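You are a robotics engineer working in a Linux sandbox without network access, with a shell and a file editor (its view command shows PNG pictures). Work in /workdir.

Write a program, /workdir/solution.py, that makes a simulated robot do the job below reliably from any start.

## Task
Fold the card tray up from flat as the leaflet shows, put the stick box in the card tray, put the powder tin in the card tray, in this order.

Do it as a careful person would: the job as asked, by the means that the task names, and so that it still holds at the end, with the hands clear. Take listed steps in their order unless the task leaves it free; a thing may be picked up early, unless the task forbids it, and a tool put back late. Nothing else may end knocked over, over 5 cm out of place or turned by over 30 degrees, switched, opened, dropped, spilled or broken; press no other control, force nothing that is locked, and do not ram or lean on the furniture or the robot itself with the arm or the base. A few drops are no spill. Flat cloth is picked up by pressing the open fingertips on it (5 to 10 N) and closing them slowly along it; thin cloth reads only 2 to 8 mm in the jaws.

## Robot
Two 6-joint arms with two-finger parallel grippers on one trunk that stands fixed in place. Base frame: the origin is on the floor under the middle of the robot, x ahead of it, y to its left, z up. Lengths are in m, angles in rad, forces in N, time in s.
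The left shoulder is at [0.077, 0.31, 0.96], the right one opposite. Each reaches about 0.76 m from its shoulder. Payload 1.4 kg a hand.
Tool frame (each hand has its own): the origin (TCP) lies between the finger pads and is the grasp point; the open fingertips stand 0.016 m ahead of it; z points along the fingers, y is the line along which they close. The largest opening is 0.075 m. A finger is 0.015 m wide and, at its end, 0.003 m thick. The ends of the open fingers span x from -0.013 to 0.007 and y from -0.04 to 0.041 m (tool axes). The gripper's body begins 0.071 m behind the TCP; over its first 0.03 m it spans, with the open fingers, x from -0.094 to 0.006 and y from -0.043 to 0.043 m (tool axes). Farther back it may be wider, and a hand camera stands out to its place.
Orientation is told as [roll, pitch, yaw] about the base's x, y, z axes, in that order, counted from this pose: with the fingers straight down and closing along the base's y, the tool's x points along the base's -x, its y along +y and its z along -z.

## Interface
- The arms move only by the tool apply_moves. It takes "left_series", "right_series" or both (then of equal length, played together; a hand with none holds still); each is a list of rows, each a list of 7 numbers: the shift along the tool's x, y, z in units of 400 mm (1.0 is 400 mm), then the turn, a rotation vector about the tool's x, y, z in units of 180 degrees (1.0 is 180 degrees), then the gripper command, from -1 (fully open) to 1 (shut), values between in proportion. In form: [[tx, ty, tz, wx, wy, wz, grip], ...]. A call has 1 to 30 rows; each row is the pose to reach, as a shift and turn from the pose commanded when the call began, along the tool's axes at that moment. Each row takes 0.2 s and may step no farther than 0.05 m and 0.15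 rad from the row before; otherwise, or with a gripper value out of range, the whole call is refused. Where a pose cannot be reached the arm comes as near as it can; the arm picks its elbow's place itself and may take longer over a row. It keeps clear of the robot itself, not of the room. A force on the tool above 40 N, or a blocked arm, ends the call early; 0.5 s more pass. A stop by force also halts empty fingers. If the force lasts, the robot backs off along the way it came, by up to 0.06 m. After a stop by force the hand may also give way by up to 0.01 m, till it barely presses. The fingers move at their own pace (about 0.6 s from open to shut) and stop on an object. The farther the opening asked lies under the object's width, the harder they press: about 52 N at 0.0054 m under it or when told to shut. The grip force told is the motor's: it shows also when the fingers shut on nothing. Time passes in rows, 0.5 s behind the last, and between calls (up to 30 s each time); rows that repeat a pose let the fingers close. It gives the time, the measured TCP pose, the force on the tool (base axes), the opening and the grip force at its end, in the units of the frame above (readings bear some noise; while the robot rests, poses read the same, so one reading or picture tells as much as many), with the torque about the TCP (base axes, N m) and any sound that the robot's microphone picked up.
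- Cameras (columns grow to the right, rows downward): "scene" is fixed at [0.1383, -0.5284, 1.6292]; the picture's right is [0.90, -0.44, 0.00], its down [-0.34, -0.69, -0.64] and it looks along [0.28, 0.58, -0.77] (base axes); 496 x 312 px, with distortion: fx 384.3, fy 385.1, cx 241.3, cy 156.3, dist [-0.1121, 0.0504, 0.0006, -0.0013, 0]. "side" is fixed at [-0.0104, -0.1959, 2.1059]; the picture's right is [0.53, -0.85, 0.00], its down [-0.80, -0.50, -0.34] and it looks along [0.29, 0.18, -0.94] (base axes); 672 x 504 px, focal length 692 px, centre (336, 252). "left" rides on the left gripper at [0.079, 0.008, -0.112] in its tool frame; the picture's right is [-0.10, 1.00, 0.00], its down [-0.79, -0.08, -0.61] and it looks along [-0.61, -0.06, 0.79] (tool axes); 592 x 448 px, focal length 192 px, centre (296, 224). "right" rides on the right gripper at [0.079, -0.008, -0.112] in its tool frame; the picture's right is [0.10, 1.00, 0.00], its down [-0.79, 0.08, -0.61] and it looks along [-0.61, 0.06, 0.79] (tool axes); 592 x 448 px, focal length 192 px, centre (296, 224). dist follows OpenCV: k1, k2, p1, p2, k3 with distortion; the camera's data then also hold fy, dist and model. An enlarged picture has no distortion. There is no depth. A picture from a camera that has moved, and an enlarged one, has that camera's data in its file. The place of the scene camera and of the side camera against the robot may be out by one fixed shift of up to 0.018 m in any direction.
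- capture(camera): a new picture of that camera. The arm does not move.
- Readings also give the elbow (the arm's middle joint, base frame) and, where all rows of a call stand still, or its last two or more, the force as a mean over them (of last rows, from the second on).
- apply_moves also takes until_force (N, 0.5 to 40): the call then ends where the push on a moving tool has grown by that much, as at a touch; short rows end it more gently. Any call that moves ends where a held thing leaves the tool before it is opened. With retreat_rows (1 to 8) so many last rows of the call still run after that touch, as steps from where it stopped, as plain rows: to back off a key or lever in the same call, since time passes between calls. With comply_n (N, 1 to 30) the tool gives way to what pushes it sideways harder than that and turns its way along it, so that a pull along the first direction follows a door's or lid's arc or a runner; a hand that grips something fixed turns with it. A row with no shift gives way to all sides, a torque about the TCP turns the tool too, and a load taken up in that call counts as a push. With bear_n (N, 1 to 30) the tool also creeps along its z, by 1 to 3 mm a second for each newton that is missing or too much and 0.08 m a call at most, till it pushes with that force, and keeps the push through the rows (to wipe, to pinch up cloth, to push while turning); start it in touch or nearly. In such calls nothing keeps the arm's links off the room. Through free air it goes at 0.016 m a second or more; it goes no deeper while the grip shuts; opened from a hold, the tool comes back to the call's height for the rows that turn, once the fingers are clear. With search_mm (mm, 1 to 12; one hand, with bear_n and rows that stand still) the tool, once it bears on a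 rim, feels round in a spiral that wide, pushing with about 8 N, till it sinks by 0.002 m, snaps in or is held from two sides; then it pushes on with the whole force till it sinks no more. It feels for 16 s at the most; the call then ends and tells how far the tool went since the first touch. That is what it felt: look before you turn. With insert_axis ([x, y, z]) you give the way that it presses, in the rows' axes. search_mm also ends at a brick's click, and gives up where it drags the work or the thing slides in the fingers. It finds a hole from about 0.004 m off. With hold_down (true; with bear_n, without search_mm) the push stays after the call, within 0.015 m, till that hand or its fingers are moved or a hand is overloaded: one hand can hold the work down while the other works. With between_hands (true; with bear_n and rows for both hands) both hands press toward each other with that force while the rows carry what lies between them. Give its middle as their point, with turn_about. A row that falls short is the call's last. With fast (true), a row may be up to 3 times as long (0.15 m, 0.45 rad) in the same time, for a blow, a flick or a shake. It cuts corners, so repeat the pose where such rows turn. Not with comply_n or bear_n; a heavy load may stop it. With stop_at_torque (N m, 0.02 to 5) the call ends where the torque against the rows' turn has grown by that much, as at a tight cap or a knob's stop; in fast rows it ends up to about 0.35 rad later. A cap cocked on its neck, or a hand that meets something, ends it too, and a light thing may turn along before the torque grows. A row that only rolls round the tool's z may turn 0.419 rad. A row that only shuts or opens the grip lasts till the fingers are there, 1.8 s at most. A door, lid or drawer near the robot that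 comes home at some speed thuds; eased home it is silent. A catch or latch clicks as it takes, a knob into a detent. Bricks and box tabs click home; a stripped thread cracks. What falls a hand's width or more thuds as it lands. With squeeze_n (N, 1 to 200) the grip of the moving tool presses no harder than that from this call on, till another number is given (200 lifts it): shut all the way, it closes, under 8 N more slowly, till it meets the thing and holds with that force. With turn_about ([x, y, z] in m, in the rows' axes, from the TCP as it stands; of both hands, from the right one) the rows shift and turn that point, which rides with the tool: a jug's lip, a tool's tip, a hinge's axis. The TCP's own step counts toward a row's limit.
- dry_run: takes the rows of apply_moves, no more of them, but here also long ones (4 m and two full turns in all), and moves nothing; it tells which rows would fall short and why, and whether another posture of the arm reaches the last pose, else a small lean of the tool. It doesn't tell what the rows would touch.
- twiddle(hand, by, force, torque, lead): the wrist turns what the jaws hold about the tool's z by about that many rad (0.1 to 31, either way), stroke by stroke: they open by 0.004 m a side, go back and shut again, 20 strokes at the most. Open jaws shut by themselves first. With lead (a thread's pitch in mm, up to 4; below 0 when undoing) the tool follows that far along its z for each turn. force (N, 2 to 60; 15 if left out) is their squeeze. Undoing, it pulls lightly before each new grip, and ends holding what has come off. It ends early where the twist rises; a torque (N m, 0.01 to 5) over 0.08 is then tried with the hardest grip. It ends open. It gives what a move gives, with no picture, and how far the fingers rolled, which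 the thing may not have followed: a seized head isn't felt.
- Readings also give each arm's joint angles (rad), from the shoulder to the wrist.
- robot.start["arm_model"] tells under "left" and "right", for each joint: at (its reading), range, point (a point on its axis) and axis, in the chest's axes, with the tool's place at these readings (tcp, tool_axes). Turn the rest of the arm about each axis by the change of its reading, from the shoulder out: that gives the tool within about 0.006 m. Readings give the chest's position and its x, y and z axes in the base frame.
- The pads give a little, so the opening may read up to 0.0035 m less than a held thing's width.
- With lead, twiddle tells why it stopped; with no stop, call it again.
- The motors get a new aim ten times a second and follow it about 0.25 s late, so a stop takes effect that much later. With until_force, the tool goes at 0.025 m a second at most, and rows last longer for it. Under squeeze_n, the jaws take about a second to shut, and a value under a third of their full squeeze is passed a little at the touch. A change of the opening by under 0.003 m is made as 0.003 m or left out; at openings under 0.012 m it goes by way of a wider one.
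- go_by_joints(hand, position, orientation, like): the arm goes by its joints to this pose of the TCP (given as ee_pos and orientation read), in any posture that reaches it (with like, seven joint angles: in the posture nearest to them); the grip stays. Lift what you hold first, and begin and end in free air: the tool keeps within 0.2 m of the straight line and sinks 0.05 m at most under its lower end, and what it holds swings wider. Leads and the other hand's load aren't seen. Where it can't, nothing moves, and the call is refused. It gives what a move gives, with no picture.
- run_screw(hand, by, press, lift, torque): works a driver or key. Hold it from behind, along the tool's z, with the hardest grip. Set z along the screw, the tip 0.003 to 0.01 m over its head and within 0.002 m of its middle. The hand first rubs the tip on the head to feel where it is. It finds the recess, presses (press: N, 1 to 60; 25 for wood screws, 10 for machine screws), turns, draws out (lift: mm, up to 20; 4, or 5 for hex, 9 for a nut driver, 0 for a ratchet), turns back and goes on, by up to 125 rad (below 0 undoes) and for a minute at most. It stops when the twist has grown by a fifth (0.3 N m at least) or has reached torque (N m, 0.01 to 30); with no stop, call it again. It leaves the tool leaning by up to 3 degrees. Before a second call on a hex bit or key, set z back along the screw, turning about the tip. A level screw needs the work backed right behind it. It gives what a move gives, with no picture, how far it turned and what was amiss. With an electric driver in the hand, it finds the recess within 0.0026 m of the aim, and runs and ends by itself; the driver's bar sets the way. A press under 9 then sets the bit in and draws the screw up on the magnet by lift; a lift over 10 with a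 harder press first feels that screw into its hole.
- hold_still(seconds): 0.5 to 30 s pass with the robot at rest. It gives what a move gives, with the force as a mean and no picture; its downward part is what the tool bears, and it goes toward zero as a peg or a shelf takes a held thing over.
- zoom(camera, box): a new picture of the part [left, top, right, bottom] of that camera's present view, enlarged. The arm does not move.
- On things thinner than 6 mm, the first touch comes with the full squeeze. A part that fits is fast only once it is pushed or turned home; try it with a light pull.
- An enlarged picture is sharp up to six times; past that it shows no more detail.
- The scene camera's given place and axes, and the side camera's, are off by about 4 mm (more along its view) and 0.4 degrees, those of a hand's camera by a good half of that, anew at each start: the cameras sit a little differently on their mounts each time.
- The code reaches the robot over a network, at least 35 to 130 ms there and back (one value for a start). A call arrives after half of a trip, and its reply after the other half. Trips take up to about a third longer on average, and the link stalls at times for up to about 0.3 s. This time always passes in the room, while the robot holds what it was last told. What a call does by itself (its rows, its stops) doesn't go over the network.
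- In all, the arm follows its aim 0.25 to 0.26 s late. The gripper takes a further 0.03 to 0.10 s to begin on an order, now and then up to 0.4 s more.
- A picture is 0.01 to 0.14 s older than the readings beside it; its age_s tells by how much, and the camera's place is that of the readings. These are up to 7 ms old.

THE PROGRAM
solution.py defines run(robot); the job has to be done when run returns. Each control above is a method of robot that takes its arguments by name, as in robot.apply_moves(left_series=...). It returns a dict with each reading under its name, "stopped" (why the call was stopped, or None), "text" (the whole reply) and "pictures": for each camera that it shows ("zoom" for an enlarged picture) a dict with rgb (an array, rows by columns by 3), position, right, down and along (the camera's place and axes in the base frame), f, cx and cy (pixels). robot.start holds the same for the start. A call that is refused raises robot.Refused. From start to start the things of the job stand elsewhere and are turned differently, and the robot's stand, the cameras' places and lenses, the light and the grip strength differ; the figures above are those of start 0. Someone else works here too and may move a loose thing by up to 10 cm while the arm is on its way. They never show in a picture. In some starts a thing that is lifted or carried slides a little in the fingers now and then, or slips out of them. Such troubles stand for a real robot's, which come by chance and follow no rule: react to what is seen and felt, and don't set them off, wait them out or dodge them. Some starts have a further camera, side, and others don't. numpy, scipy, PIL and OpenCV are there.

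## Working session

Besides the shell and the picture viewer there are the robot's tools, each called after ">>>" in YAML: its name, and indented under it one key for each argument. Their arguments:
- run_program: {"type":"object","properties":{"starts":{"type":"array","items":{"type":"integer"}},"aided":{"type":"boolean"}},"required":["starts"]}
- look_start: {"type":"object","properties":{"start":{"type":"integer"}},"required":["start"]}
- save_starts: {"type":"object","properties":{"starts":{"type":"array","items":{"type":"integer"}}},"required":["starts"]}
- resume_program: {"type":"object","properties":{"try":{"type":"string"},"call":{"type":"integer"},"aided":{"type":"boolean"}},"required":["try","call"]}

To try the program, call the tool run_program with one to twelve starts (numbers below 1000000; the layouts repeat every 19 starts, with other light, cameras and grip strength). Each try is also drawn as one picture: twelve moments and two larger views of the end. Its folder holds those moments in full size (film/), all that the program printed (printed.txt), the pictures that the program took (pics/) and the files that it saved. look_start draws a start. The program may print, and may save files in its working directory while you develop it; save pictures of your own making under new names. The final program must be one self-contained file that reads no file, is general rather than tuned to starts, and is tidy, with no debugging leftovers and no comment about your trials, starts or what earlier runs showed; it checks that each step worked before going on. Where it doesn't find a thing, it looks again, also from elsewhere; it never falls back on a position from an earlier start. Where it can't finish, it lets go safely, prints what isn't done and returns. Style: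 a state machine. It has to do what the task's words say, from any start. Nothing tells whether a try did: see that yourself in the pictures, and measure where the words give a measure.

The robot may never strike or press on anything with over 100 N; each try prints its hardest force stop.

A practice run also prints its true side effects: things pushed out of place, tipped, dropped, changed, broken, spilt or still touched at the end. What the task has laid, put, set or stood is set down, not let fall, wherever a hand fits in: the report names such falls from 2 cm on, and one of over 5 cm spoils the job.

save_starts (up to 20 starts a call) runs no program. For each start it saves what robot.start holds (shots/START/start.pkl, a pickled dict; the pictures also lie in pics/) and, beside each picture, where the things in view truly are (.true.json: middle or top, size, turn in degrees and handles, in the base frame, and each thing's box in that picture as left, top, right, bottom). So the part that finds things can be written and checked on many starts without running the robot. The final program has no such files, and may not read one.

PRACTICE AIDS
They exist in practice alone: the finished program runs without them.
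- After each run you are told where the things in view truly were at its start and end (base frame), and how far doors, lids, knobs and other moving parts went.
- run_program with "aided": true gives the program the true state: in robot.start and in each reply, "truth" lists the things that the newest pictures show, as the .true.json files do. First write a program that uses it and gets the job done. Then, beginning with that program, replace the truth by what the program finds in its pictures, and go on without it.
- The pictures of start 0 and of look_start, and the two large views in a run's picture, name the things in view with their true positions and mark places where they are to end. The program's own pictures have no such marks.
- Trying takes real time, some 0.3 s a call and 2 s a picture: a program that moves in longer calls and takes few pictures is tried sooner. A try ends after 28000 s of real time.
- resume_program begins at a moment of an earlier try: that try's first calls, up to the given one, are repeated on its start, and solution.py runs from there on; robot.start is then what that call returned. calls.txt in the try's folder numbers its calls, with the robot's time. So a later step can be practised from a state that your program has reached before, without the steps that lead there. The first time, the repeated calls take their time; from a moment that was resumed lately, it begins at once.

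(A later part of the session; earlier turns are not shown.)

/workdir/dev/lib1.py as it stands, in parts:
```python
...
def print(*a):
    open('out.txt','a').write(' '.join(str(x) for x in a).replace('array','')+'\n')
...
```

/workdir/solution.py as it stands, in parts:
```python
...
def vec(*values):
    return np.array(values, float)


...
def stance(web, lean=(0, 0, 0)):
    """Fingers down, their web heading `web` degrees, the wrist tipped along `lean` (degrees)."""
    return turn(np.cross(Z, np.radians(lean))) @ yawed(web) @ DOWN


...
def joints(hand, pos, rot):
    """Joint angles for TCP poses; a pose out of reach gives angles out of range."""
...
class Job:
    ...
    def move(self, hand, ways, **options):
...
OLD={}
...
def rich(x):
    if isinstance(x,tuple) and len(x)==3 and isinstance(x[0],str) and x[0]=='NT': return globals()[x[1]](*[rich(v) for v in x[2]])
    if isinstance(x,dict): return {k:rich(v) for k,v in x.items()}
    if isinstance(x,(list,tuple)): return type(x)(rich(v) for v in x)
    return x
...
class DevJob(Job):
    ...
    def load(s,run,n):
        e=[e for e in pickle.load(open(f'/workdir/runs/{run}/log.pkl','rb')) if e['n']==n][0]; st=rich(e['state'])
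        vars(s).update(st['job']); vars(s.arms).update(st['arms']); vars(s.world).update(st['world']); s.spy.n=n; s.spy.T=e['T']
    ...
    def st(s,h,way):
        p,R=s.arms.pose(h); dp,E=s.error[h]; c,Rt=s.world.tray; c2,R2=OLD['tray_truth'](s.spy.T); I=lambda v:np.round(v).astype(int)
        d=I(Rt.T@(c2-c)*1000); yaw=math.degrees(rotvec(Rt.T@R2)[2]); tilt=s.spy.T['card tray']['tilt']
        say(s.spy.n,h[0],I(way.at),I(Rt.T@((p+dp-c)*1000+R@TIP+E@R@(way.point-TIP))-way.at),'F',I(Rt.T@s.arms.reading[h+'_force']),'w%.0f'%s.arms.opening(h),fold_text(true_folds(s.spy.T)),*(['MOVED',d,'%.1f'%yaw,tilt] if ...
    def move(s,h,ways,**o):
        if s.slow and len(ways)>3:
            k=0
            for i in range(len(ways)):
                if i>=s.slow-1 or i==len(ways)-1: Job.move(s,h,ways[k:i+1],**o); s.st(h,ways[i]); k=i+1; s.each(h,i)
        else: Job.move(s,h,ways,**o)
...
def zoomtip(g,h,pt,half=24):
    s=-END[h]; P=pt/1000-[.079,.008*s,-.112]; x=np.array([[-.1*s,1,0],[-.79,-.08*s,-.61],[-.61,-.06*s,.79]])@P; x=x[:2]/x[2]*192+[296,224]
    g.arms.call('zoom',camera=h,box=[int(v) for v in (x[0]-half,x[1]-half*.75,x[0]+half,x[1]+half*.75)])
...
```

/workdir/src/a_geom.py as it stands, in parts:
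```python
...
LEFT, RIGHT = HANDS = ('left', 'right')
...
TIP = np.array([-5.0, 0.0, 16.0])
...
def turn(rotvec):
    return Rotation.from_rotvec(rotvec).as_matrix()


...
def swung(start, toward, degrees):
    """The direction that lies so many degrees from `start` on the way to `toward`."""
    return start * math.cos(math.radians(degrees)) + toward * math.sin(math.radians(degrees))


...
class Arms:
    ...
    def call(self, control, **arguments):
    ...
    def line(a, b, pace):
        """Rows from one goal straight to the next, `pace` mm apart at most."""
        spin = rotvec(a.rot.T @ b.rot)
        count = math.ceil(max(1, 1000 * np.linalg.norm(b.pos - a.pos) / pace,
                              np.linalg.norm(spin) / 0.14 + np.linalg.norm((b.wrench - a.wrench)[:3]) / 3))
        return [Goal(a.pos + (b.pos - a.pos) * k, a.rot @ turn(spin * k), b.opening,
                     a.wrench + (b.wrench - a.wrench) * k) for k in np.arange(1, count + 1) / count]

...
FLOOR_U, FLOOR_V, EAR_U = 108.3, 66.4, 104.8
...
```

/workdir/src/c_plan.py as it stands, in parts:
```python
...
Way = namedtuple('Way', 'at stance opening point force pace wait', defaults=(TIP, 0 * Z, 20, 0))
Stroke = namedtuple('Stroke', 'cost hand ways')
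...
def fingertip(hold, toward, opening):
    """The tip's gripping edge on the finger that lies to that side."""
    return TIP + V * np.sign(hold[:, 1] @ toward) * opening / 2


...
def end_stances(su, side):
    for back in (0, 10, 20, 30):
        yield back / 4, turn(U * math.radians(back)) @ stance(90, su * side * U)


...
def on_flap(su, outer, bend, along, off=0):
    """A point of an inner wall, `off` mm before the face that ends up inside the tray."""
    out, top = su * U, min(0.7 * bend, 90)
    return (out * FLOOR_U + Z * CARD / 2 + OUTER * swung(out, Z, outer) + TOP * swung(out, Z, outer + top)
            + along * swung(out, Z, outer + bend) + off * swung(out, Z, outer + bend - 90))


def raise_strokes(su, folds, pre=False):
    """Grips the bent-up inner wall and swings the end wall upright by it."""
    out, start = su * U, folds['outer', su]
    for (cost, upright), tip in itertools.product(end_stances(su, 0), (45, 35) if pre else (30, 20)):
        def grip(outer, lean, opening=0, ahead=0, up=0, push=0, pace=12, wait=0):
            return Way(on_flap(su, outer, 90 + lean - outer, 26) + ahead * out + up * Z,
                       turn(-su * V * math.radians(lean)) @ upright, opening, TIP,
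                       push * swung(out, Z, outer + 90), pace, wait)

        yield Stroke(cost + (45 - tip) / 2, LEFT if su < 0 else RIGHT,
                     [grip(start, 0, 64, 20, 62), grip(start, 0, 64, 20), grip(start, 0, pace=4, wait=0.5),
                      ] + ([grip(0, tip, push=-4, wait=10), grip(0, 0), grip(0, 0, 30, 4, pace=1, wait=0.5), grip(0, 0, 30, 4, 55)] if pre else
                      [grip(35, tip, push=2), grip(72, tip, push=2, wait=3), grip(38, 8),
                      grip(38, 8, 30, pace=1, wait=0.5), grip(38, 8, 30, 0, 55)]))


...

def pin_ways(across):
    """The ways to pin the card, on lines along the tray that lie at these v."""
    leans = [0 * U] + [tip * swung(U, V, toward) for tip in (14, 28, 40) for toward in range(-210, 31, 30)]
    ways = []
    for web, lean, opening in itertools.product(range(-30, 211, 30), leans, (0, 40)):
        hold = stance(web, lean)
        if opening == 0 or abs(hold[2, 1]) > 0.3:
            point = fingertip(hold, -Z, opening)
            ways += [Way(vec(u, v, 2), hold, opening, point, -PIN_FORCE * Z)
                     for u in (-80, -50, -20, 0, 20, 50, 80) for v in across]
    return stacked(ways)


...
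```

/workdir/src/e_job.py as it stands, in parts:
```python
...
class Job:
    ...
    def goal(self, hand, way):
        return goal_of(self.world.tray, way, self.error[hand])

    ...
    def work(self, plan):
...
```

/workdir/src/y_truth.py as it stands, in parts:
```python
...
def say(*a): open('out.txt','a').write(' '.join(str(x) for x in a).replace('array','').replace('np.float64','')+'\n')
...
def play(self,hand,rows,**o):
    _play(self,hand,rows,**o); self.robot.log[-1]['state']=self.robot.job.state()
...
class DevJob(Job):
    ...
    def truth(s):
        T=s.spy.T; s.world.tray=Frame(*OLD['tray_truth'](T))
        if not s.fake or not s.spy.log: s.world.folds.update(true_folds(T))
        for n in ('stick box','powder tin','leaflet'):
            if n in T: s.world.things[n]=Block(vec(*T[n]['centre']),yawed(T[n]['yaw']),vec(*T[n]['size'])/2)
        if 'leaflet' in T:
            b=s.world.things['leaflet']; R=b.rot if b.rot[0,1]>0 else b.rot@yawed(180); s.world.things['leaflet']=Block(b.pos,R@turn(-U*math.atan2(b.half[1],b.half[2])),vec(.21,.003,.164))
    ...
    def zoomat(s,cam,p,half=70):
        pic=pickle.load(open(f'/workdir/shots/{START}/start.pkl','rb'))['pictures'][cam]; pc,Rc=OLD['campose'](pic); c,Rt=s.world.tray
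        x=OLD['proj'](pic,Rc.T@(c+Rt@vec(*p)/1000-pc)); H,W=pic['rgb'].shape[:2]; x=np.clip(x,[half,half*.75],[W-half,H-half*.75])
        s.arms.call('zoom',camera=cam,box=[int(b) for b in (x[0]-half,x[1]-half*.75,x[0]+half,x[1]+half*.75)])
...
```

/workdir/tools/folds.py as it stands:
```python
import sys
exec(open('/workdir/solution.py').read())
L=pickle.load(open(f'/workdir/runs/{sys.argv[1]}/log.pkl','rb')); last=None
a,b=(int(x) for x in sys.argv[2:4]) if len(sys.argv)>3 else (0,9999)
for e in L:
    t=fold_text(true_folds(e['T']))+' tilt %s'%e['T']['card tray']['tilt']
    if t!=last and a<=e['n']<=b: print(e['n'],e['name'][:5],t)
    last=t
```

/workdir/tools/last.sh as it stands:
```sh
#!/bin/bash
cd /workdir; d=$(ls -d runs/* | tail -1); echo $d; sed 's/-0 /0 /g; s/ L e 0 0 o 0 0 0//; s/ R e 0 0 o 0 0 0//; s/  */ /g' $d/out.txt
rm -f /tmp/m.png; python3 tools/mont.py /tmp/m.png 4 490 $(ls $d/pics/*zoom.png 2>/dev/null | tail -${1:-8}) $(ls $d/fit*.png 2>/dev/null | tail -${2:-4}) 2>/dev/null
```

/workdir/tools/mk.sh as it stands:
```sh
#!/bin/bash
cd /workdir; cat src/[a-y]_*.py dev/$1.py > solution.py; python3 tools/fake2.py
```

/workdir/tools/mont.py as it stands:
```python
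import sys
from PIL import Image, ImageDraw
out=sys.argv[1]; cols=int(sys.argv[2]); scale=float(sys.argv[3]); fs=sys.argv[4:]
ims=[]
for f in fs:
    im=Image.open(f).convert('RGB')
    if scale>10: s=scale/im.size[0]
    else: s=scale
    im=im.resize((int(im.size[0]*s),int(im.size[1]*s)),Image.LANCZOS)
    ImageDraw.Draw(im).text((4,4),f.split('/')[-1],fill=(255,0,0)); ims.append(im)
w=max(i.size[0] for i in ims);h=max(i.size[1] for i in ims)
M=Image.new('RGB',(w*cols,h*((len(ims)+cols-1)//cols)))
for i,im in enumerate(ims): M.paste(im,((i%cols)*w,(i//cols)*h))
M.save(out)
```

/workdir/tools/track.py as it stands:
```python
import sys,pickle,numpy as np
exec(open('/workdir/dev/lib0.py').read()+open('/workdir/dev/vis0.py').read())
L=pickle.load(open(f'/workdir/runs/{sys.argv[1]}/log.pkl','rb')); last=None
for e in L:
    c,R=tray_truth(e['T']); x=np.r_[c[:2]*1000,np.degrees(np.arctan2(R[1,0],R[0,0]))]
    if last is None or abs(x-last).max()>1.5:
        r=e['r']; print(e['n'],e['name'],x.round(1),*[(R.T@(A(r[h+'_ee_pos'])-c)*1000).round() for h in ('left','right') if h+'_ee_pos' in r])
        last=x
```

```bash
cd /workdir && tools/last.sh 8 0
```

```text
runs/050_start16
PLAN 14 right [180 0 63] 90 [0 0] pin [-50 -20 2] 150 [0 0] 0
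240 look r 124 0.54 [1 0 4] [ 2.5 3.1 -0.9] True
243 r [160 0 64] [ 1 -2 -2] F [ 4 -6 0] w66 W 81 79 L e 79 64 o 1 0 0 R e 79 79 o 30 8 63
244 r [132 0 79] [ 2 -3 -2] F [ 3 -6 -1] w66 W 81 79 L e 79 64 o 1 0 0 R e 79 79 o 43 8 76
246 r [96 0 82] [ 2 -4 -4] F [ 5 -7 -1] w66 W 81 79 L e 79 64 o 1 0 0 R e 79 79 o 30 9 67
247 r [77 0 75] [ 3 -4 -5] F [ 5 -6 0] w66 W 81 79 L e 79 64 o 1 0 0 R e 79 79 o 30 10 76
249 r [70 0 63] [ 5 -3 -5] F [ 3 -1 2] w66 W 81 79 L e 79 64 o 1 0 0 R e 79 79 o 26 12 93
250 r [71 0 51] [ 6 -5 -7] F [ 2 -1 4] w66 W 81 79 L e 79 64 o 1 0 0 R e 79 79 o 19 14 106
252 r [73 0 41] [ 9 -5 -7] F [2 1 4] w56 W 81 79 L e 79 64 o 1 0 0 R e 79 80 o 16 17 123
253 r [77 0 33] [11 -6 -7] F [ 4 -3 2] w42 W 81 79 L e 79 64 o 1 0 0 R e 85 85 o 17 18 140
255 r [79 0 28] [ 7 -6 -5] F [0 2 2] w34 W 81 79 L e 79 64 o 1 0 0 R e 86 86 o 19 18 149
256 r [83 0 24] [ 6 -5 -3] F [1 1 3] w27 W 81 79 L e 79 64 o 1 0 0 R e 86 86 o 20 17 151
258 r [88 0 22] [ 5 -4 -3] F [-1 0 2] w21 W 81 79 L e 79 64 o 1 0 0 R e 86 86 o 20 17 153
259 r [94 0 20] [ 3 -3 -3] F [-3 4 1] w15 W 81 79 L e 79 64 o 1 0 0 R e 85 85 o 20 18 154
262 r [105 0 19] [-2 -3 -2] F [-3 3 0] w2 W 81 79 L e 79 64 o 1 0 0 R e 90 90 o 22 13 140
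```

View /tmp/m.png

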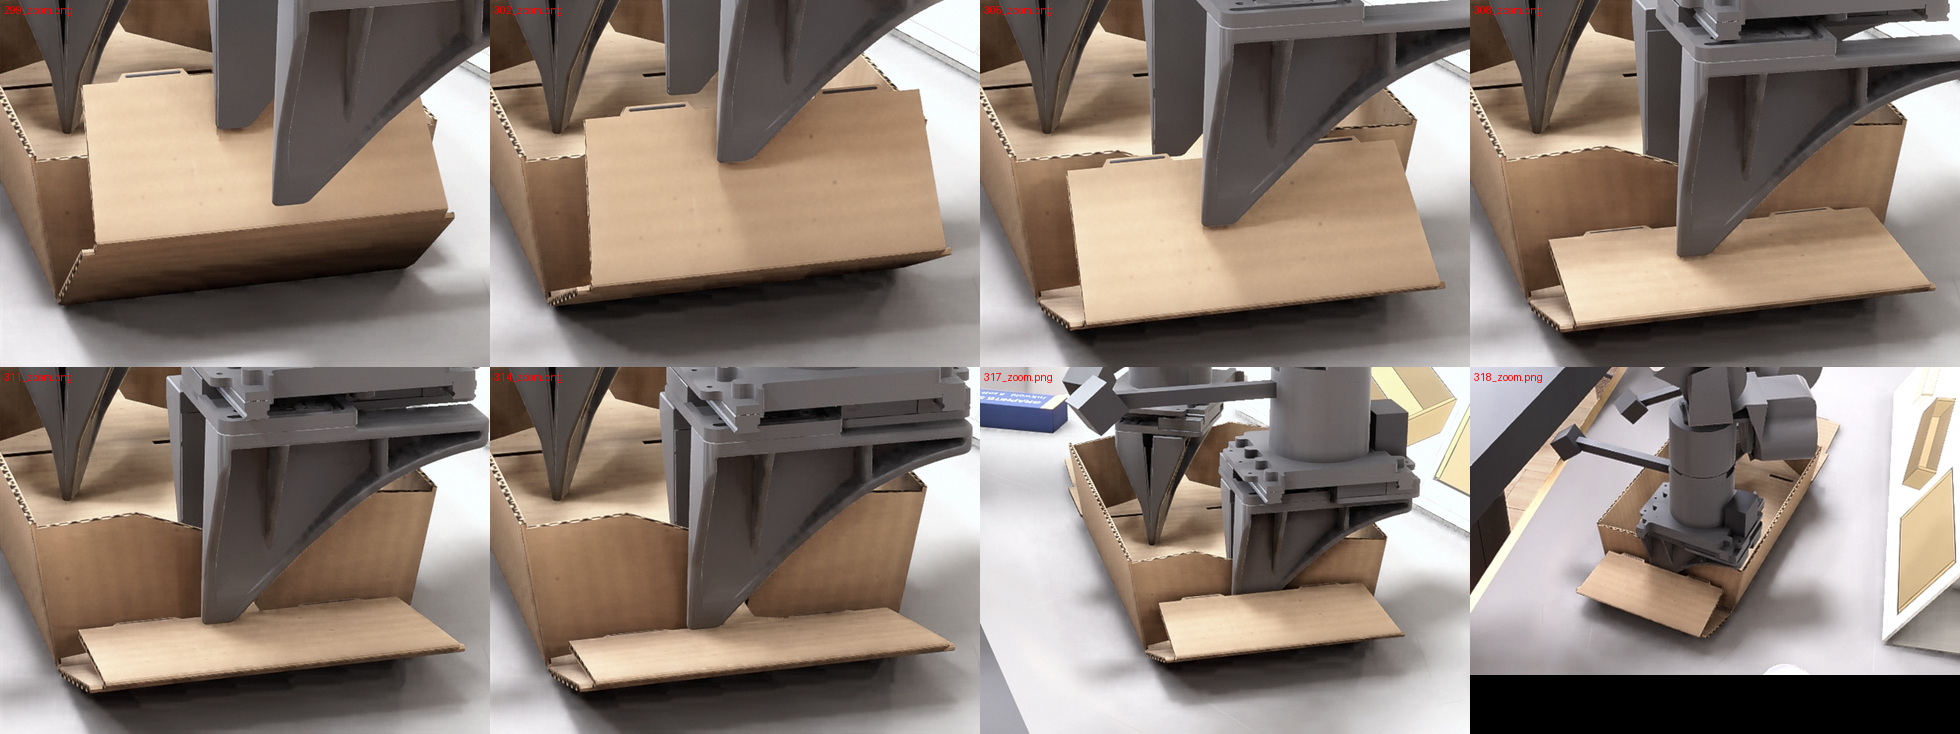

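```bash
cd /workdir && python3 - <<'E'
s=open('src/c_plan.py').read()
a=s.index("def raise_strokes"); b=s.index("def pin_ways")
s=s[:a]+'''def raise_strokes(su, folds):
    """Grips the bent-up inner wall and swings the end wall upright by it."""
    out, start = su * U, folds['outer', su]
    for (cost, upright), tip in itertools.product(end_stances(su, 0), (30, 20)):
        def grip(outer, lean, opening=0, ahead=0, up=0, push=0, pace=12, wait=0):
            return Way(on_flap(su, outer, 90 + lean - outer, 26) + ahead * out + up * Z,
                       turn(-su * V * math.radians(lean)) @ upright, opening, TIP,
                       push * swung(out, Z, outer + 90), pace, wait)

        yield Stroke(cost + (30 - tip) / 2, LEFT if su < 0 else RIGHT,
                     [grip(start, 0, 64, 20, 62), grip(start, 0, 64, 20), grip(start, 0, pace=4, wait=0.5),
                      grip(35, tip, push=2), grip(65, tip, push=3), grip(96, tip, push=5, wait=15), grip(56, 10),
                      grip(56, 10, 30, pace=1, wait=0.5), grip(56, 10, 30, 0, 55)])


def roll_strokes(su, folds):
    """Rolls the inner wall over with one finger, then pinches the double wall till its tabs take."""
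    out, outer, bend = su * U, folds['outer', su], folds['top', su] + folds['inner', su]
    for cost, hold in end_stances(su, 0):
        def press(outer, bend, off=2, up=0, down=0, opening=66, pace=6, along=40):
            return Way(on_flap(su, outer, bend, along, off) + up * Z, hold, opening, fingertip(hold, -out, opening),
                       -down * Z, pace)

        ways = [press(outer, bend, 25, 50, pace=20, along=26), press(outer, bend, 25, -4, pace=20, along=26),
                press(outer, bend, 5, along=26)]
        for slope, along in ((130, 28), (155, 33), (175, 38)):
            risen = min(outer + 0.42 * (slope - outer - bend), 80)
            ways.append(press(risen, slope - risen, down=1, along=along))
        ways += [press(82, 115, down=4), press(83, 128, down=4, opening=56)]
        for outer_to, angle, gap in ((85, 138, 42), (88, 146, 34), (90, 154, 27), (90, 162, 21), (90, 171, 15)):
            ways.append(press(outer_to, angle, 1, down=5 * math.sin(math.radians(angle)), opening=gap, pace=4))
        ways.append(Way(out * (FLOOR_U - 3.3) + Z * 19, hold, 0, pace=5, wait=1))
        yield Stroke(cost, LEFT if su < 0 else RIGHT, ways)


'''+s[b:]
open('src/c_plan.py','w').write(s)
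E
cat > dev/e9.py <<'E'
STATE=('048_start16',212); START=16
def exp(g):
    f=g.world.folds
    g.work(raise_strokes(1,f),4)
    if g.fake: f['outer',1]=55
    g.truth()
    g.each=lambda h,i: i in (1,3,5,7,9,10) and g.zoomat('side',(90,0,40),70)
    g.work(roll_strokes(1,f),1)
    g.zoomat('side',(0,0,20),110); g.zoomat('scene',(0,0,20),80)
E
tools/mk.sh e9
```

```text
PLAN 2 right [189   0  34] 90 [0 0] pin [-50   0   2] 149 [-14   0] 0
PLAN 17 right [142   0  87] 90 [0 0] pin [-80   0   2] 90 [0 0] 0
calls 261 rows 299 2.6 s
```

>>> resume_program:
  try: "048_start16"
  call: 212
  aided: true

```text
start 16: the program ran to its end; ended at 613 s after 16 calls; force stops 0; side effects: card tray is still touched; card tray left back ear is still touched; picture: runs/051_start16/film.png
truly, at the start (base frame, m): card tray middle [0.376, 0.059, 0.743], turned -70.0 degrees; stick box middle [0.294, 0.352, 0.753], turned 146.0 degrees; card tray inside top [0.379, 0.06, 0.745], turned -70.0 degrees; powder tin middle [0.504, -0.207, 0.764], turned -92.0 degrees; card tray left outer wall middle [0.329, 0.189, 0.743], turned to 0.0 degrees (shut 90.0, open 0.0); card tray left wall top middle [0.319, 0.219, 0.743], turned to 0.0 degrees (shut 90.0, open 0.0); card tray left inner wall middle [0.308, 0.249, 0.743], turned to 0.0 degrees (shut 90.0, open 0.0); card tray left back ear middle [0.419, 0.217, 0.743], turned to 0.0 degrees (shut 90.0, open 0.0); card tray left front ear middle [0.242, 0.154, 0.743], turned to 0.0 degrees (shut 90.0, open 0.0); card tray back wall middle [0.466, 0.091, 0.743], turned to 0.0 degrees (shut 90.0, open 0.0); card tray front wall middle [0.285, 0.027, 0.743], turned to 0.0 degrees (shut 90.0, open 0.0); leaflet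 middle [0.62, 0.127, 0.874], turned -80.0 degrees; card tray right outer wall middle [0.422, -0.071, 0.743], turned to 0.0 degrees (shut 90.0, open 0.0); card tray right back ear middle [0.51, -0.036, 0.743], turned to 0.0 degrees (shut 90.0, open 0.0); card tray right front ear middle [0.332, -0.1, 0.743], turned to 0.0 degrees (shut 90.0, open 0.0); card tray right wall top middle [0.433, -0.101, 0.743], turned to 0.0 degrees (shut 90.0, open 0.0)
truly, at the end (base frame, m): card tray middle [0.37, 0.0, 0.743], turned -95.0 degrees; stick box middle [0.294, 0.352, 0.753], turned 146.0 degrees; card tray inside top [0.374, 0.0, 0.745], turned -95.0 degrees; powder tin middle [0.504, -0.207, 0.764], turned -92.0 degrees; card tray right inner wall middle [0.358, -0.146, 0.819], turned to 46.3 degrees (shut 90.0, open 0.0); card tray right wall top middle [0.358, -0.149, 0.788], turned to 8.1 degrees (shut 90.0, open 0.0); card tray left front ear middle [0.337, 0.115, 0.775], turned to 77.0 degrees (shut 90.0, open 0.0); card tray front wall middle [0.299, 0.006, 0.772], turned to 80.7 degrees (shut 90.0, open 0.0); card tray right outer wall middle [0.36, -0.128, 0.764], turned to 46.3 degrees (shut 90.0, open 0.0); card tray right front ear middle [0.319, -0.106, 0.775], turned to 79.2 degrees (shut 90.0, open 0.0); card tray left outer wall middle [0.381, 0.138, 0.744], turned to 0.9 degrees (shut 90.0, open 0.0); card tray right back ear middle [0.397, -0.108, 0.77], turned to 88.0 degrees (shut 90.0, open 0.0); card tray left back ear middle [0.42, 0.118, 0.771], turned to 57.8 degrees (shut 90.0, open 0.0); card tray back wall middle [0.436, -0.005, 0.772], turned to 91.2 degrees (shut 90.0, open 0.0); card tray left wall top middle [0.383, 0.17, 0.744], turned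 to 0.0 degrees (shut 90.0, open 0.0); card tray left inner wall middle [0.386, 0.202, 0.745], turned to 0.0 degrees (shut 90.0, open 0.0)
truly, parts that move: card tray left outer wall turns from 90 (shut) to 0 (open) degrees: 0 at the start, 0 to 0.9 on the way, 0.9 at the end; card tray left wall top turns from 90 (shut) to 0 (open) degrees: 0 at the start, 0 to 0 on the way, 0 at the end; card tray left inner wall turns from 90 (shut) to 0 (open) degrees: 0 at the start, 0 to 0 on the way, 0 at the end; card tray left back ear turns from 90 (shut) to 0 (open) degrees: 0 at the start, 0 to 64.1 on the way, 57.8 at the end; card tray left front ear turns from 90 (shut) to 0 (open) degrees: 0 at the start, 0 to 78.8 on the way, 77 at the end; card tray back wall turns from 90 (shut) to 0 (open) degrees: 0 at the start, 0 to 92 on the way, 91.2 at the end; card tray front wall turns from 90 (shut) to 0 (open) degrees: 0 at the start, 0 to 81.7 on the way, 80.7 at the end; card tray right outer wall turns from 90 (shut) to 0 (open) degrees: 0 at the start, 0 to 90.5 on the way, 46.3 at the end
```

```bash
cd /workdir && tools/last.sh 8 0
```

```text
runs/051_start16
PLAN 2 right [189 0 34] 90 [0 0] pin [-50 0 2] 149 [-14 0] 0
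220 look r 138 0.42 [-1 2 -3] [ 2. -1.1 -0.9] True
222 look r 82 0.60 [-1 2 -1] [ 1.7 -1.8 -1.8] True
226 r [92 0 90] [-3 -2 10] F [ 8 -3 5] w2 W 81 91 L e 77 58 o 1 0 0 R e 90 90 o 90 6 15
227 r [137 0 82] [ 6 -1 2] F [-4 5 1] w2 W 81 91 L e 77 58 o 1 0 0 R e 79 88 o 46 8 47
TROUBLE 228 the right arm stopped short: row 1 (row 1: the arm can't take that pose from this posture; short by 0.0 m and 0.052 rad)
```

View /tmp/m.png

```text
The path /tmp/m.png does not exist. Please provide a valid path.
```

```bash
cd /workdir && cat > /tmp/a.py <<'E'
exec(open('/workdir/solution.py').read())
L=pickle.load(open('/workdir/runs/051_start16/log.pkl','rb'))
for e in L[-5:]:
    r=e['r']; st=rich(e['state']); g=st['arms']['sent']['right']
    print(e['n'],e['name'],r.get('right_joint angles'),joints('right',g.pos,g.rot), g.pos)
print(L[-1]['r']['text'][:1500])
E
python3 /tmp/a.py; python3 tools/folds.py 051_start16;  python3 tools/track.py 051_start16
```

```text
224 hold_still [0.374, 0.578, 0.0, 1.859, 0.75, 1.588, 0.433] [ 0.3793  0.606   1.8455  0.7462 -0.0071 -0.4321] [ 0.3497 -0.1657  0.7903]
225 apply_moves [0.67, 0.855, 0.0, 1.161, 1.405, 1.838, 0.766] [ 0.6926  0.8849  1.1594  1.2914 -0.189  -0.7784] [ 0.3622 -0.0504  0.8382]
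226 hold_still [0.672, 0.853, 0.0, 1.162, 1.405, 1.838, 0.766] [ 0.6926  0.8849  1.1594  1.2914 -0.189  -0.7784] [ 0.3622 -0.0504  0.8382]
227 apply_moves [0.518, 0.628, 0.0, 1.578, 1.086, 1.749, 0.59] [ 0.5161  0.6204  1.587   1.054  -0.1478 -0.568 ] [ 0.3564 -0.133   0.8434]
228 apply_moves [0.518, 0.628, 0.0, 1.578, 1.093, 1.754, 0.593] [ 0.5161  0.6204  1.587   1.054  -0.1478 -0.568 ] [ 0.3564 -0.133   0.8434]
time_s: 613.3
left_ee_pos: [0.3522, 0.0607, 0.7581]
left_orientation: [-0.119, 0.187, 0.93]
left_force: [-3.9, 0.7, 23.1]
left_mean force: [-2.96, 1.73, 22.64]
left_moment: [0.54, -0.64, 0.22]
left_grip_width: 0.0
left_grip_force: 41.2
left_joint angles: [0.483, 0.66, 0.0, 1.963, 0.429, 1.368, 1.433]
left_elbow: [0.2211, 0.2161, 1.169]
right_ee_pos: [0.3536, -0.1399, 0.8429]
right_orientation: [-0.239, 0.028, -0.067]
right_force: [-0.2, -0.2, -0.1]
right_mean force: [-0.07, -0.06, 0.07]
right_moment: [0.02, -0.02, 0.01]
right_grip_width: 0.0302
right_grip_force: 0.1
right_joint angles: [0.518, 0.628, 0.0, 1.578, 1.093, 1.754, 0.593]
right_elbow: [0.212, -0.213, 1.173]
right hand out of reach, approached as far as the arm can: row 1 (row 1: the arm can't take that pose from this posture; short by 0.0 m and 0.052 rad)
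right joints allow a turn about the tool's z of: [1.396, -2.793]
chest position: [-0.0003, -0.0001, 0.96]
chest axes: [[1.0, 0.0, 0.0003], [0.0, 1.0, 0.0], [-0.0003, 0.0, 1.0]]
213 apply W 82 79 L e 79 64 o 1 0 0 R e 79 79 o 0 9 67 tilt 0
218 apply W 81 92 L e 78 58 o 1 0 0 R e 79 79 o 0 9 66 tilt 0
223 apply W 81 92 L e 77 58 R e 79 79 o 0 9 81 tilt 0
225 apply W 81 91 L e 77 58 o 1 0 0 R e 90 90 o 90 6 15 tilt 0
227 apply W 81 91 L e 77 58 o 1 0 0 R e 79 88 o 46 8 47 tilt 0
228 apply W 81 91 L e 77 58 o 1 0 0 R e 79 88 o 46 8 46 tilt 0
213 apply_moves [362.    3.  -94.8] [-19. -30. 102.] [186.  -5. 118.]
218 apply_moves [369.    2.  -94.5] [-57. -22.  16.] [369. -81. 199.]
223 apply_moves [370.    0.  -94.5] [-58. -23.  16.] [171.  -6.  53.]
```

```bash
cd /workdir && grep -h "TROUBLE\|NOTE" runs/*/out.txt runs/*/printed.txt | cut -c1-220 | sort | uniq | head -20; cat > dev/e9.py <<'E'
STATE=('051_start16',227); START=16
def exp(g):
    f=g.world.folds; h='right'
    if not g.fake:
        for row in ([0,0,0,0,0,0,1],[0,0,0,0,0,0,.2],[0,0,-.01,0,0,0,.2],[0,0,0,0,0,0,-1]):
            say(row,g.arms.call('dry_run',right_series=[row])['text'][:300])
    G=g.arms.goal[h]
    try: g.arms.play(h,[G._replace(opening=30)])
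    except Trouble as t: say(t)
    g.arms.play(h,g.arms.line(g.arms.goal[h],G._replace(opening=30,pos=G.pos+.055*Z),15))
    if g.fake: f['outer',1]=55
    g.truth()
    g.each=lambda h,i: i in (1,3,5,7,9,10) and g.zoomat('side',(90,0,40),70)
    g.work(roll_strokes(1,f),1)
    g.zoomat('side',(0,0,20),110); g.zoomat('scene',(0,0,20),80)
E
tools/mk.sh e9
```

```text
NOTE 20 left hand out of reach, approached as far as the arm can row 2 (row 2: the arm would meet the other arm; short by 0.006 m and 0.0 rad)
NOTE 21 left hand out of reach, approached as far as the arm can row 1 (row 1: the arm would meet the other arm; short by 0.005 m and 0.0 rad)
NOTE 22 left  row 2 (row 2: the arm would meet the other arm; short by 0.003 m and 0.0 rad)
NOTE 23 left hand out of reach, approached as far as the arm can row 2 (row 2: the arm would meet the other arm; short by 0.019 m and 0.0 rad)
NOTE 24 right hand out of reach, approached as far as the arm can row 4 (row 4: joint 4 at its end (1 is at the shoulder); short by 0.025 m and 0.0 rad)
NOTE 26 right hand out of reach, approached as far as the arm can row 1 (row 1: joint 4 at its end (1 is at the shoulder); short by 0.035 m and 0.035 rad)
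NOTE 30 left hand out of reach, approached as far as the arm can row 1 (row 1: the arm would meet the other arm; short by 0.031 m and 0.122 rad)
NOTE 40 left hand out of reach, approached as far as the arm can row 2 (row 2: the arm would meet the other arm; short by 0.028 m and 0.0 rad)
NOTE 42 left hand out of reach, approached as far as the arm can row 1 (row 1: the arm would meet the other arm; short by 0.039 m and 0.105 rad)
NOTE 5 right hand out of reach, approached as far as the arm can row 13 (row 13: joint 4 at its end (1 is at the shoulder); short by 0.038 m and 0.035 rad)
NOTE 85 right hand out of reach, approached as far as the arm can row 14 (row 14: joint 4 at its end (1 is at the shoulder); short by 0.036 m and 0.035 rad)
NOTE 86 left hand out of reach, approached as far as the arm can row 8 (row 8: joint 4 at its end (1 is at the shoulder); short by 0.003 m and 0.07 rad)
NOTE 9 left hand out of reach, approached as far as the arm can row 9 (row 9: the arm would meet the other arm; short by 0.033 m and 0.122 rad)
TROUBLE 133 the left arm stopped short: row 17 (row 17: the arm would meet the robot's body; short by 0.004 m and 0.017 rad)
TROUBLE 228 the right arm stopped short: row 1 (row 1: the arm can't take that pose from this posture; short by 0.0 m and 0.052 rad)
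TROUBLE 40 the left arm stopped short: stopped in row 7 (right hand): the force on the tool passed its limit at 52 N (the readings are from after the stop) (forearm on the other arm); the commanded pose is now the measur
TROUBLE 51 the left arm stopped short: row 15 (row 15: the arm would meet the robot's body; short by 0.006 m and 0.017 rad)
TROUBLE 6 apply_moves was refused: row 1 steps farther than a row can; nothing moved
TROUBLE 8 the left arm stopped short: row 4 (row 4: the arm would meet the other arm; short by 0.017 m and 0.0 rad)
PLAN 11 right [155   0  85] 90 [0 0] pin [-50 -20   2] 120 [0 0] 0
calls 260 rows 162 0.9 s
```

>>> resume_program:
  try: "051_start16"
  call: 227
  aided: true

```text
start 16: the program ran to its end; ended at 661 s after 31 calls; force stops 0; side effects: card tray right side is still touched; card tray right inner is still touched; picture: runs/052_start16/film.png
truly, at the start (base frame, m): card tray middle [0.376, 0.059, 0.743], turned -70.0 degrees; stick box middle [0.294, 0.352, 0.753], turned 146.0 degrees; card tray inside top [0.379, 0.06, 0.745], turned -70.0 degrees; powder tin middle [0.504, -0.207, 0.764], turned -92.0 degrees; card tray left outer wall middle [0.329, 0.189, 0.743], turned to 0.0 degrees (shut 90.0, open 0.0); card tray left wall top middle [0.319, 0.219, 0.743], turned to 0.0 degrees (shut 90.0, open 0.0); card tray left inner wall middle [0.308, 0.249, 0.743], turned to 0.0 degrees (shut 90.0, open 0.0); card tray left back ear middle [0.419, 0.217, 0.743], turned to 0.0 degrees (shut 90.0, open 0.0); card tray left front ear middle [0.242, 0.154, 0.743], turned to 0.0 degrees (shut 90.0, open 0.0); card tray back wall middle [0.466, 0.091, 0.743], turned to 0.0 degrees (shut 90.0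, open 0.0); card tray front wall middle [0.285, 0.027, 0.743], turned to 0.0 degrees (shut 90.0, open 0.0); leaflet middle [0.62, 0.127, 0.874], turned -80.0 degrees; card tray right outer wall middle [0.422, -0.071, 0.743], turned to 0.0 degrees (shut 90.0, open 0.0); card tray right back ear middle [0.51, -0.036, 0.743], turned to 0.0 degrees (shut 90.0, open 0.0); card tray right front ear middle [0.332, -0.1, 0.743], turned to 0.0 degrees (shut 90.0, open 0.0); card tray right wall top middle [0.433, -0.101, 0.743], turned to 0.0 degrees (shut 90.0, open 0.0)
truly, at the end (base frame, m): card tray middle [0.37, 0.0, 0.743], turned -95.0 degrees; stick box middle [0.294, 0.352, 0.753], turned 146.0 degrees; card tray inside top [0.374, 0.0, 0.745], turned -95.0 degrees; powder tin middle [0.504, -0.207, 0.764], turned -92.0 degrees; card tray right inner wall middle [0.362, -0.095, 0.779], turned to 123.1 degrees (shut 90.0, open 0.0); card tray right outer wall middle [0.361, -0.107, 0.773], turned to 90.4 degrees (shut 90.0, open 0.0); card tray right wall top middle [0.361, -0.105, 0.804], turned to 41.7 degrees (shut 90.0, open 0.0); card tray right front ear middle [0.32, -0.1, 0.775], turned to 89.9 degrees (shut 90.0, open 0.0); card tray front wall middle [0.3, 0.007, 0.772], turned to 82.0 degrees (shut 90.0, open 0.0); card tray right back ear middle [0.399, -0.108, 0.773], turned to 90.0 degrees (shut 90.0, open 0.0); card tray left front ear middle [0.339, 0.115, 0.775], turned to 77.0 degrees (shut 90.0, open 0.0); card tray back wall middle [0.439, -0.006, 0.772], turned to 85.9 degrees (shut 90.0, open 0.0); card tray left back ear middle [0.423, 0.114, 0.773], turned to 64.2 degrees (shut 90.0, open 0.0); card tray left outer wall middle [0.383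, 0.137, 0.744], turned to 0.8 degrees (shut 90.0, open 0.0); card tray left wall top middle [0.386, 0.17, 0.744], turned to 0.0 degrees (shut 90.0, open 0.0); card tray left inner wall middle [0.389, 0.201, 0.745], turned to 0.0 degrees (shut 90.0, open 0.0)
truly, parts that move: card tray left outer wall turns from 90 (shut) to 0 (open) degrees: 0 at the start, 0 to 0.9 on the way, 0.8 at the end; card tray left wall top turns from 90 (shut) to 0 (open) degrees: 0 at the start, 0 to 0 on the way, 0 at the end; card tray left inner wall turns from 90 (shut) to 0 (open) degrees: 0 at the start, 0 to 0 on the way, 0 at the end; card tray left back ear turns from 90 (shut) to 0 (open) degrees: 0 at the start, 0 to 64.2 on the way, 64.2 at the end; card tray left front ear turns from 90 (shut) to 0 (open) degrees: 0 at the start, 0 to 78.8 on the way, 77 at the end; card tray back wall turns from 90 (shut) to 0 (open) degrees: 0 at the start, 0 to 92 on the way, 85.9 at the end; card tray front wall turns from 90 (shut) to 0 (open) degrees: 0 at the start, 0 to 82 on the way, 82 at the end; card tray right outer wall turns from 90 (shut) to 0 (open) degrees: 0 at the start, 0 to 90.5 on the way, 90.4 at the end
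```

```bash
cd /workdir && tools/last.sh 8 0
```

```text
runs/052_start16
[0, 0, 0, 0, 0, 0, 1] every row is in reach
[0, 0, 0, 0, 0, 0, 0.2] every row is in reach
[0, 0, -0.01, 0, 0, 0, 0.2] every row is in reach
[0, 0, 0, 0, 0, 0, -1] every row is in reach
the right arm stopped short: row 1 (row 1: the arm can't take that pose from this posture; short by 0.0 m and 0.052 rad)
PLAN 10 right [169 0 76] 90 [0 0] pin [-20 -20 2] 150 [0 0] 0
239 look l 97 0.35 [ 5 -2 -1] [-0.1 0.8 0.5] True
242 look r 115 0.34 [ 5 -2 0] [ 2.8 3.1 -0.5] True
245 r [149 0 77] [ 1 -2 -1] F [ 2 -3 -1] w66 W 81 87 L e 77 64 o 1 0 0 R e 79 84 o 48 8 47
246 r [120 0 80] [ 5 -3 -3] F [ 5 -7 1] w66 W 80 86 L e 77 64 o 1 0 0 R e 83 86 o 63 11 59
248 r [96 0 77] [ 5 -2 -3] F [ 4 -4 1] w66 W 80 86 L e 77 64 o 1 0 0 R e 87 88 o 78 13 71
249 r [78 0 67] [ 5 -2 -3] F [ 4 -4 3] w66 W 80 86 L e 77 64 o 1 0 0 R e 90 90 o 90 16 81
251 r [71 0 51] [ 2 1 -6] F [0 2 4] w66 W 80 86 L e 77 64 o 1 0 0 R e 89 89 o 89 20 106
252 r [73 0 41] [ 1 1 -7] F [ 2 -3 3] w56 W 81 86 L e 77 64 o 1 0 0 R e 89 89 o 89 19 118
254 r [77 0 33] [ 0 0 -7] F [ 2 -2 3] w42 W 81 86 L e 77 64 o 1 0 0 R e 90 90 o 90 19 126
255 r [79 0 28] [-3 0 -5] F [ 2 -2 2] w34 W 81 86 L e 77 64 o 1 0 0 R e 90 90 o 90 20 127
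257 r [83 0 24] [-1 1 -2] F [0 1 3] w28 W 82 86 L e 77 64 o 1 0 0 R e 90 90 o 90 27 126
TROUBLE 258 the right arm stopped short: stopped in row 1 (right hand): the held thing left the tool; the commanded pose is now the measured one
```

View /tmp/m.png

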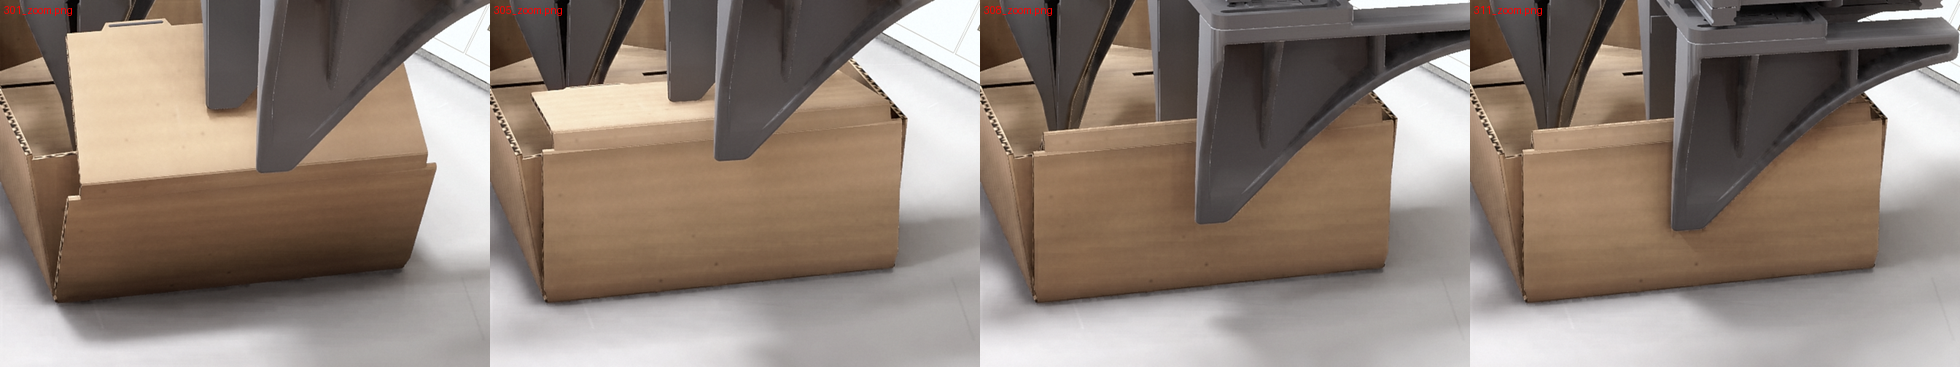

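```bash
cd /workdir && cat > /tmp/a.py <<'E'
exec(open('/workdir/solution.py').read())
L=pickle.load(open('/workdir/runs/052_start16/log.pkl','rb'))
for e in L:
    r=e['r']
    if e['name']!='apply_moves': continue
    st=rich(e['state']); o=[]
    for h in HANDS:
        g=st['arms']['sent'][h]; R=OLD['from_rpy'](r[h+'_orientation'])
        o+=[np.degrees(joints(h,vec(*r[h+'_ee_pos']),R)-joints(h,g.pos,g.rot)).round(1)]
    print(e['n'],*o,r['left_force'],r['right_grip_width'],r['right_grip_force'])
E
python3 /tmp/a.py; cat > dev/e9.py <<'E'
STATE=('052_start16',257); START=16
def exp(g):
    f=g.world.folds; h='right'; hold=stance(90)
    w=Way(vec(105,0,19),hold,0,pace=5)
    g.arms.play(h,[g.arms.goal[h]._replace(opening=0)]); g.st(h,w)
    g.move(h,[w._replace(wait=2)]); g.st(h,w); say(g.arms.reading['right_grip_force'])
    g.arms.call('capture',camera='left'); zoomtip(g,'right',TIP,110)
    g.move(h,[w._replace(opening=40,wait=1)]); g.st(h,w)
    g.move(h,[w._replace(opening=40,at=vec(105,0,90),pace=15)]); g.st(h,w)
    g.arms.call('capture',camera='left'); g.arms.call('capture',camera='right')
    g.zoomat('side',(0,0,20),110); g.zoomat('scene',(0,0,20),80)
E
tools/mk.sh e9
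```

```text
232 [ 0.1 -5.7 -2.6  0.1 -5.   0.1] [ 0.1  0.6 -0.4  1.8 -2.  -1.5] [-2.6, 2.3, 22.3] 0.0302 0.0
233 [ 0.1 -5.7 -2.5  0.1 -5.   0.1] [ 0.9  3.3 -2.5  2.4 -2.1 -2.1] [-3.2, 1.5, 22.7] 0.0302 0.1
234 [-0.1  1.1  0.4 -0.6  0.3 -0.3] [ 0.9  3.3 -2.5  2.4 -2.1 -2.1] [-0.4, 0.1, -2.8] 0.0302 0.0
235 [-0.1  0.8 -0.5 -0.5 -0.6  0.2] [ 0.9  3.3 -2.5  2.4 -2.1 -2.1] [1.8, -1.3, 0.5] 0.0302 0.0
236 [-0.1  0.9 -0.6 -0.6 -0.6  0.3] [ 3.8 -0.9 -1.8  3.3 -3.6 -5.1] [4.3, 0.1, -0.2] 0.0746 0.0
237 [ 0.1 -0.6  0.4  0.5 -0.4 -0.2] [ 3.8 -0.8 -1.9  3.4 -3.6 -5.1] [-3.2, 2.6, 0.3] 0.0746 0.1
238 [ 0.1 -1.   0.9 -0.  -0.3 -0.2] [ 3.8 -0.8 -1.9  3.4 -3.6 -5.1] [-4.0, 4.7, 0.6] 0.0746 0.1
240 [ 0.2 -6.  -3.   0.1 -4.5  0.1] [ 3.8 -0.8 -1.9  3.4 -3.6 -5.1] [-0.3, -0.3, 22.2] 0.0746 0.1
241 [ 0.1 -6.  -2.9  0.2 -4.5  0.2] [ 1.3  0.2 -0.9  2.5 -2.  -2.1] [0.9, -0.8, 21.4] 0.0655 0.0
243 [ 0.1 -6.  -2.9  0.2 -4.5  0.2] [ 1.   0.2 -2.   2.9 -2.2 -2.1] [0.1, -0.7, 22.0] 0.0655 0.1
245 [ 0.1 -6.  -2.9  0.1 -4.5  0.2] [ 0.9  0.3 -1.2  2.1 -3.1 -2. ] [1.5, -0.2, 21.8] 0.0655 0.0
246 [ 0.1 -6.  -2.9  0.2 -4.5  0.2] [ 0.5  0.3 -1.2  2.3 -2.9 -1.4] [1.6, -1.2, 22.9] 0.0655 0.1
248 [ 0.1 -6.  -2.9  0.2 -4.5  0.2] [ 0.4  0.7 -1.8  2.9 -2.9 -1.4] [0.7, -0.1, 21.4] 0.0655 0.0
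249 [ 0.1 -6.  -2.9  0.2 -4.5  0.2] [ 0.3  0.6 -1.8  4.  -2.7 -1.2] [0.7, -0.5, 21.9] 0.0655 0.1
251 [ 0.1 -6.  -3.   0.2 -4.5  0.2] [ 0.4  0.2 -2.5  3.2 -1.8 -1.2] [1.3, -1.1, 21.1] 0.0655 0.4
252 [ 0.1 -6.  -2.9  0.2 -4.5  0.2] [ 0.2  0.1 -2.3  2.4 -1.4 -1.3] [0.8, -0.6, 23.5] 0.0556 0.8
254 [ 0.2 -6.  -2.9  0.2 -4.5  0.2] [ 0.3  0.3 -1.8  2.3 -1.3 -1.5] [1.7, -0.5, 21.1] 0.0416 0.8
255 [ 0.2 -6.  -2.9  0.2 -4.5  0.2] [ 0.4  0.2 -2.   2.5 -1.  -1.5] [0.1, 0.5, 21.2] 0.0338 0.8
257 [ 0.2 -6.  -2.9  0.2 -4.5  0.2] [ 0.4  0.2 -2.9  3.1 -1.5 -1.5] [1.6, -0.7, 21.3] 0.0278 5.0
258 [ 0.3 -6.2 -3.2  0.2 -5.8  0.2] [ 0.3  0.1 -2.8  3.3 -1.1 -1.3] [1.2, 0.0, 0.0] 0.0192 3.2
calls 269 rows 9 0.0 s
```

>>> resume_program:
  try: "052_start16"
  call: 257
  aided: true

```text
start 16: the program ran to its end; ended at 669 s after 12 calls; force stops 0; side effects: card tray is still touched; picture: runs/053_start16/film.png
truly, at the start (base frame, m): card tray middle [0.376, 0.059, 0.743], turned -70.0 degrees; stick box middle [0.294, 0.352, 0.753], turned 146.0 degrees; card tray inside top [0.379, 0.06, 0.745], turned -70.0 degrees; powder tin middle [0.504, -0.207, 0.764], turned -92.0 degrees; card tray left outer wall middle [0.329, 0.189, 0.743], turned to 0.0 degrees (shut 90.0, open 0.0); card tray left wall top middle [0.319, 0.219, 0.743], turned to 0.0 degrees (shut 90.0, open 0.0); card tray left inner wall middle [0.308, 0.249, 0.743], turned to 0.0 degrees (shut 90.0, open 0.0); card tray left back ear middle [0.419, 0.217, 0.743], turned to 0.0 degrees (shut 90.0, open 0.0); card tray left front ear middle [0.242, 0.154, 0.743], turned to 0.0 degrees (shut 90.0, open 0.0); card tray back wall middle [0.466, 0.091, 0.743], turned to 0.0 degrees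 (shut 90.0, open 0.0); card tray front wall middle [0.285, 0.027, 0.743], turned to 0.0 degrees (shut 90.0, open 0.0); leaflet middle [0.62, 0.127, 0.874], turned -80.0 degrees; card tray right outer wall middle [0.422, -0.071, 0.743], turned to 0.0 degrees (shut 90.0, open 0.0); card tray right back ear middle [0.51, -0.036, 0.743], turned to 0.0 degrees (shut 90.0, open 0.0); card tray right front ear middle [0.332, -0.1, 0.743], turned to 0.0 degrees (shut 90.0, open 0.0); card tray right wall top middle [0.433, -0.101, 0.743], turned to 0.0 degrees (shut 90.0, open 0.0)
truly, at the end (base frame, m): card tray middle [0.371, 0.0, 0.743], turned -95.0 degrees; stick box middle [0.294, 0.352, 0.753], turned 146.0 degrees; card tray inside top [0.374, 0.0, 0.745], turned -95.0 degrees; powder tin middle [0.504, -0.207, 0.764], turned -92.0 degrees; card tray right inner wall middle [0.36, -0.119, 0.808], turned to 72.0 degrees (shut 90.0, open 0.0); card tray front wall middle [0.301, 0.007, 0.772], turned to 82.9 degrees (shut 90.0, open 0.0); card tray right wall top middle [0.357, -0.144, 0.792], turned to 30.3 degrees (shut 90.0, open 0.0); card tray right front ear middle [0.32, -0.105, 0.775], turned to 81.7 degrees (shut 90.0, open 0.0); card tray right outer wall middle [0.359, -0.125, 0.766], turned to 51.7 degrees (shut 90.0, open 0.0); card tray right back ear middle [0.399, -0.111, 0.773], turned to 84.2 degrees (shut 90.0, open 0.0); card tray left front ear middle [0.34, 0.115, 0.774], turned to 77.0 degrees (shut 90.0, open 0.0); card tray back wall middle [0.439, -0.006, 0.772], turned to 86.1 degrees (shut 90.0, open 0.0); card tray left back ear middle [0.423, 0.114, 0.773], turned to 64.2 degrees (shut 90.0, open 0.0); card tray left outer wall middle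 [0.383, 0.137, 0.744], turned to 0.8 degrees (shut 90.0, open 0.0); card tray left wall top middle [0.386, 0.17, 0.744], turned to 0.0 degrees (shut 90.0, open 0.0); card tray left inner wall middle [0.389, 0.201, 0.745], turned to 0.0 degrees (shut 90.0, open 0.0)
truly, parts that move: card tray left outer wall turns from 90 (shut) to 0 (open) degrees: 0 at the start, 0 to 0.9 on the way, 0.8 at the end; card tray left wall top turns from 90 (shut) to 0 (open) degrees: 0 at the start, 0 to 0 on the way, 0 at the end; card tray left inner wall turns from 90 (shut) to 0 (open) degrees: 0 at the start, 0 to 0 on the way, 0 at the end; card tray left back ear turns from 90 (shut) to 0 (open) degrees: 0 at the start, 0 to 64.2 on the way, 64.2 at the end; card tray left front ear turns from 90 (shut) to 0 (open) degrees: 0 at the start, 0 to 77 on the way, 77 at the end; card tray back wall turns from 90 (shut) to 0 (open) degrees: 0 at the start, 0 to 91.3 on the way, 86.1 at the end; card tray front wall turns from 90 (shut) to 0 (open) degrees: 0 at the start, 0 to 82.9 on the way, 82.9 at the end; card tray right outer wall turns from 90 (shut) to 0 (open) degrees: 0 at the start, 0 to 90.5 on the way, 51.7 at the end
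```

```bash
cd /workdir && tools/last.sh 8 0; d=$(ls -d runs/* | tail -1); python3 tools/mont.py /tmp/m.png 3 590 $(ls $d/pics/*.png | tail -6)
```

```text
runs/053_start16
258 r [105 0 19] [-2 -1 2] F [1 2 4] w9 W 82 86 L e 77 64 o 1 0 0 R e 90 90 o 90 56 123
260 r [105 0 19] [0 1 2] F [-2 3 2] w8 W 83 86 L e 77 64 o 1 0 0 R e 90 90 o 90 57 122
51.6
264 r [105 0 19] [0 1 1] F [-1 1 1] w41 W 83 86 L e 77 64 o 1 0 0 R e 89 90 o 89 46 112
265 r [105 0 19] [ 0 -1 68] F [ 1 -1 -3] w40 W 83 86 L e 77 64 o 1 0 0 R e 82 84 o 52 30 72
```

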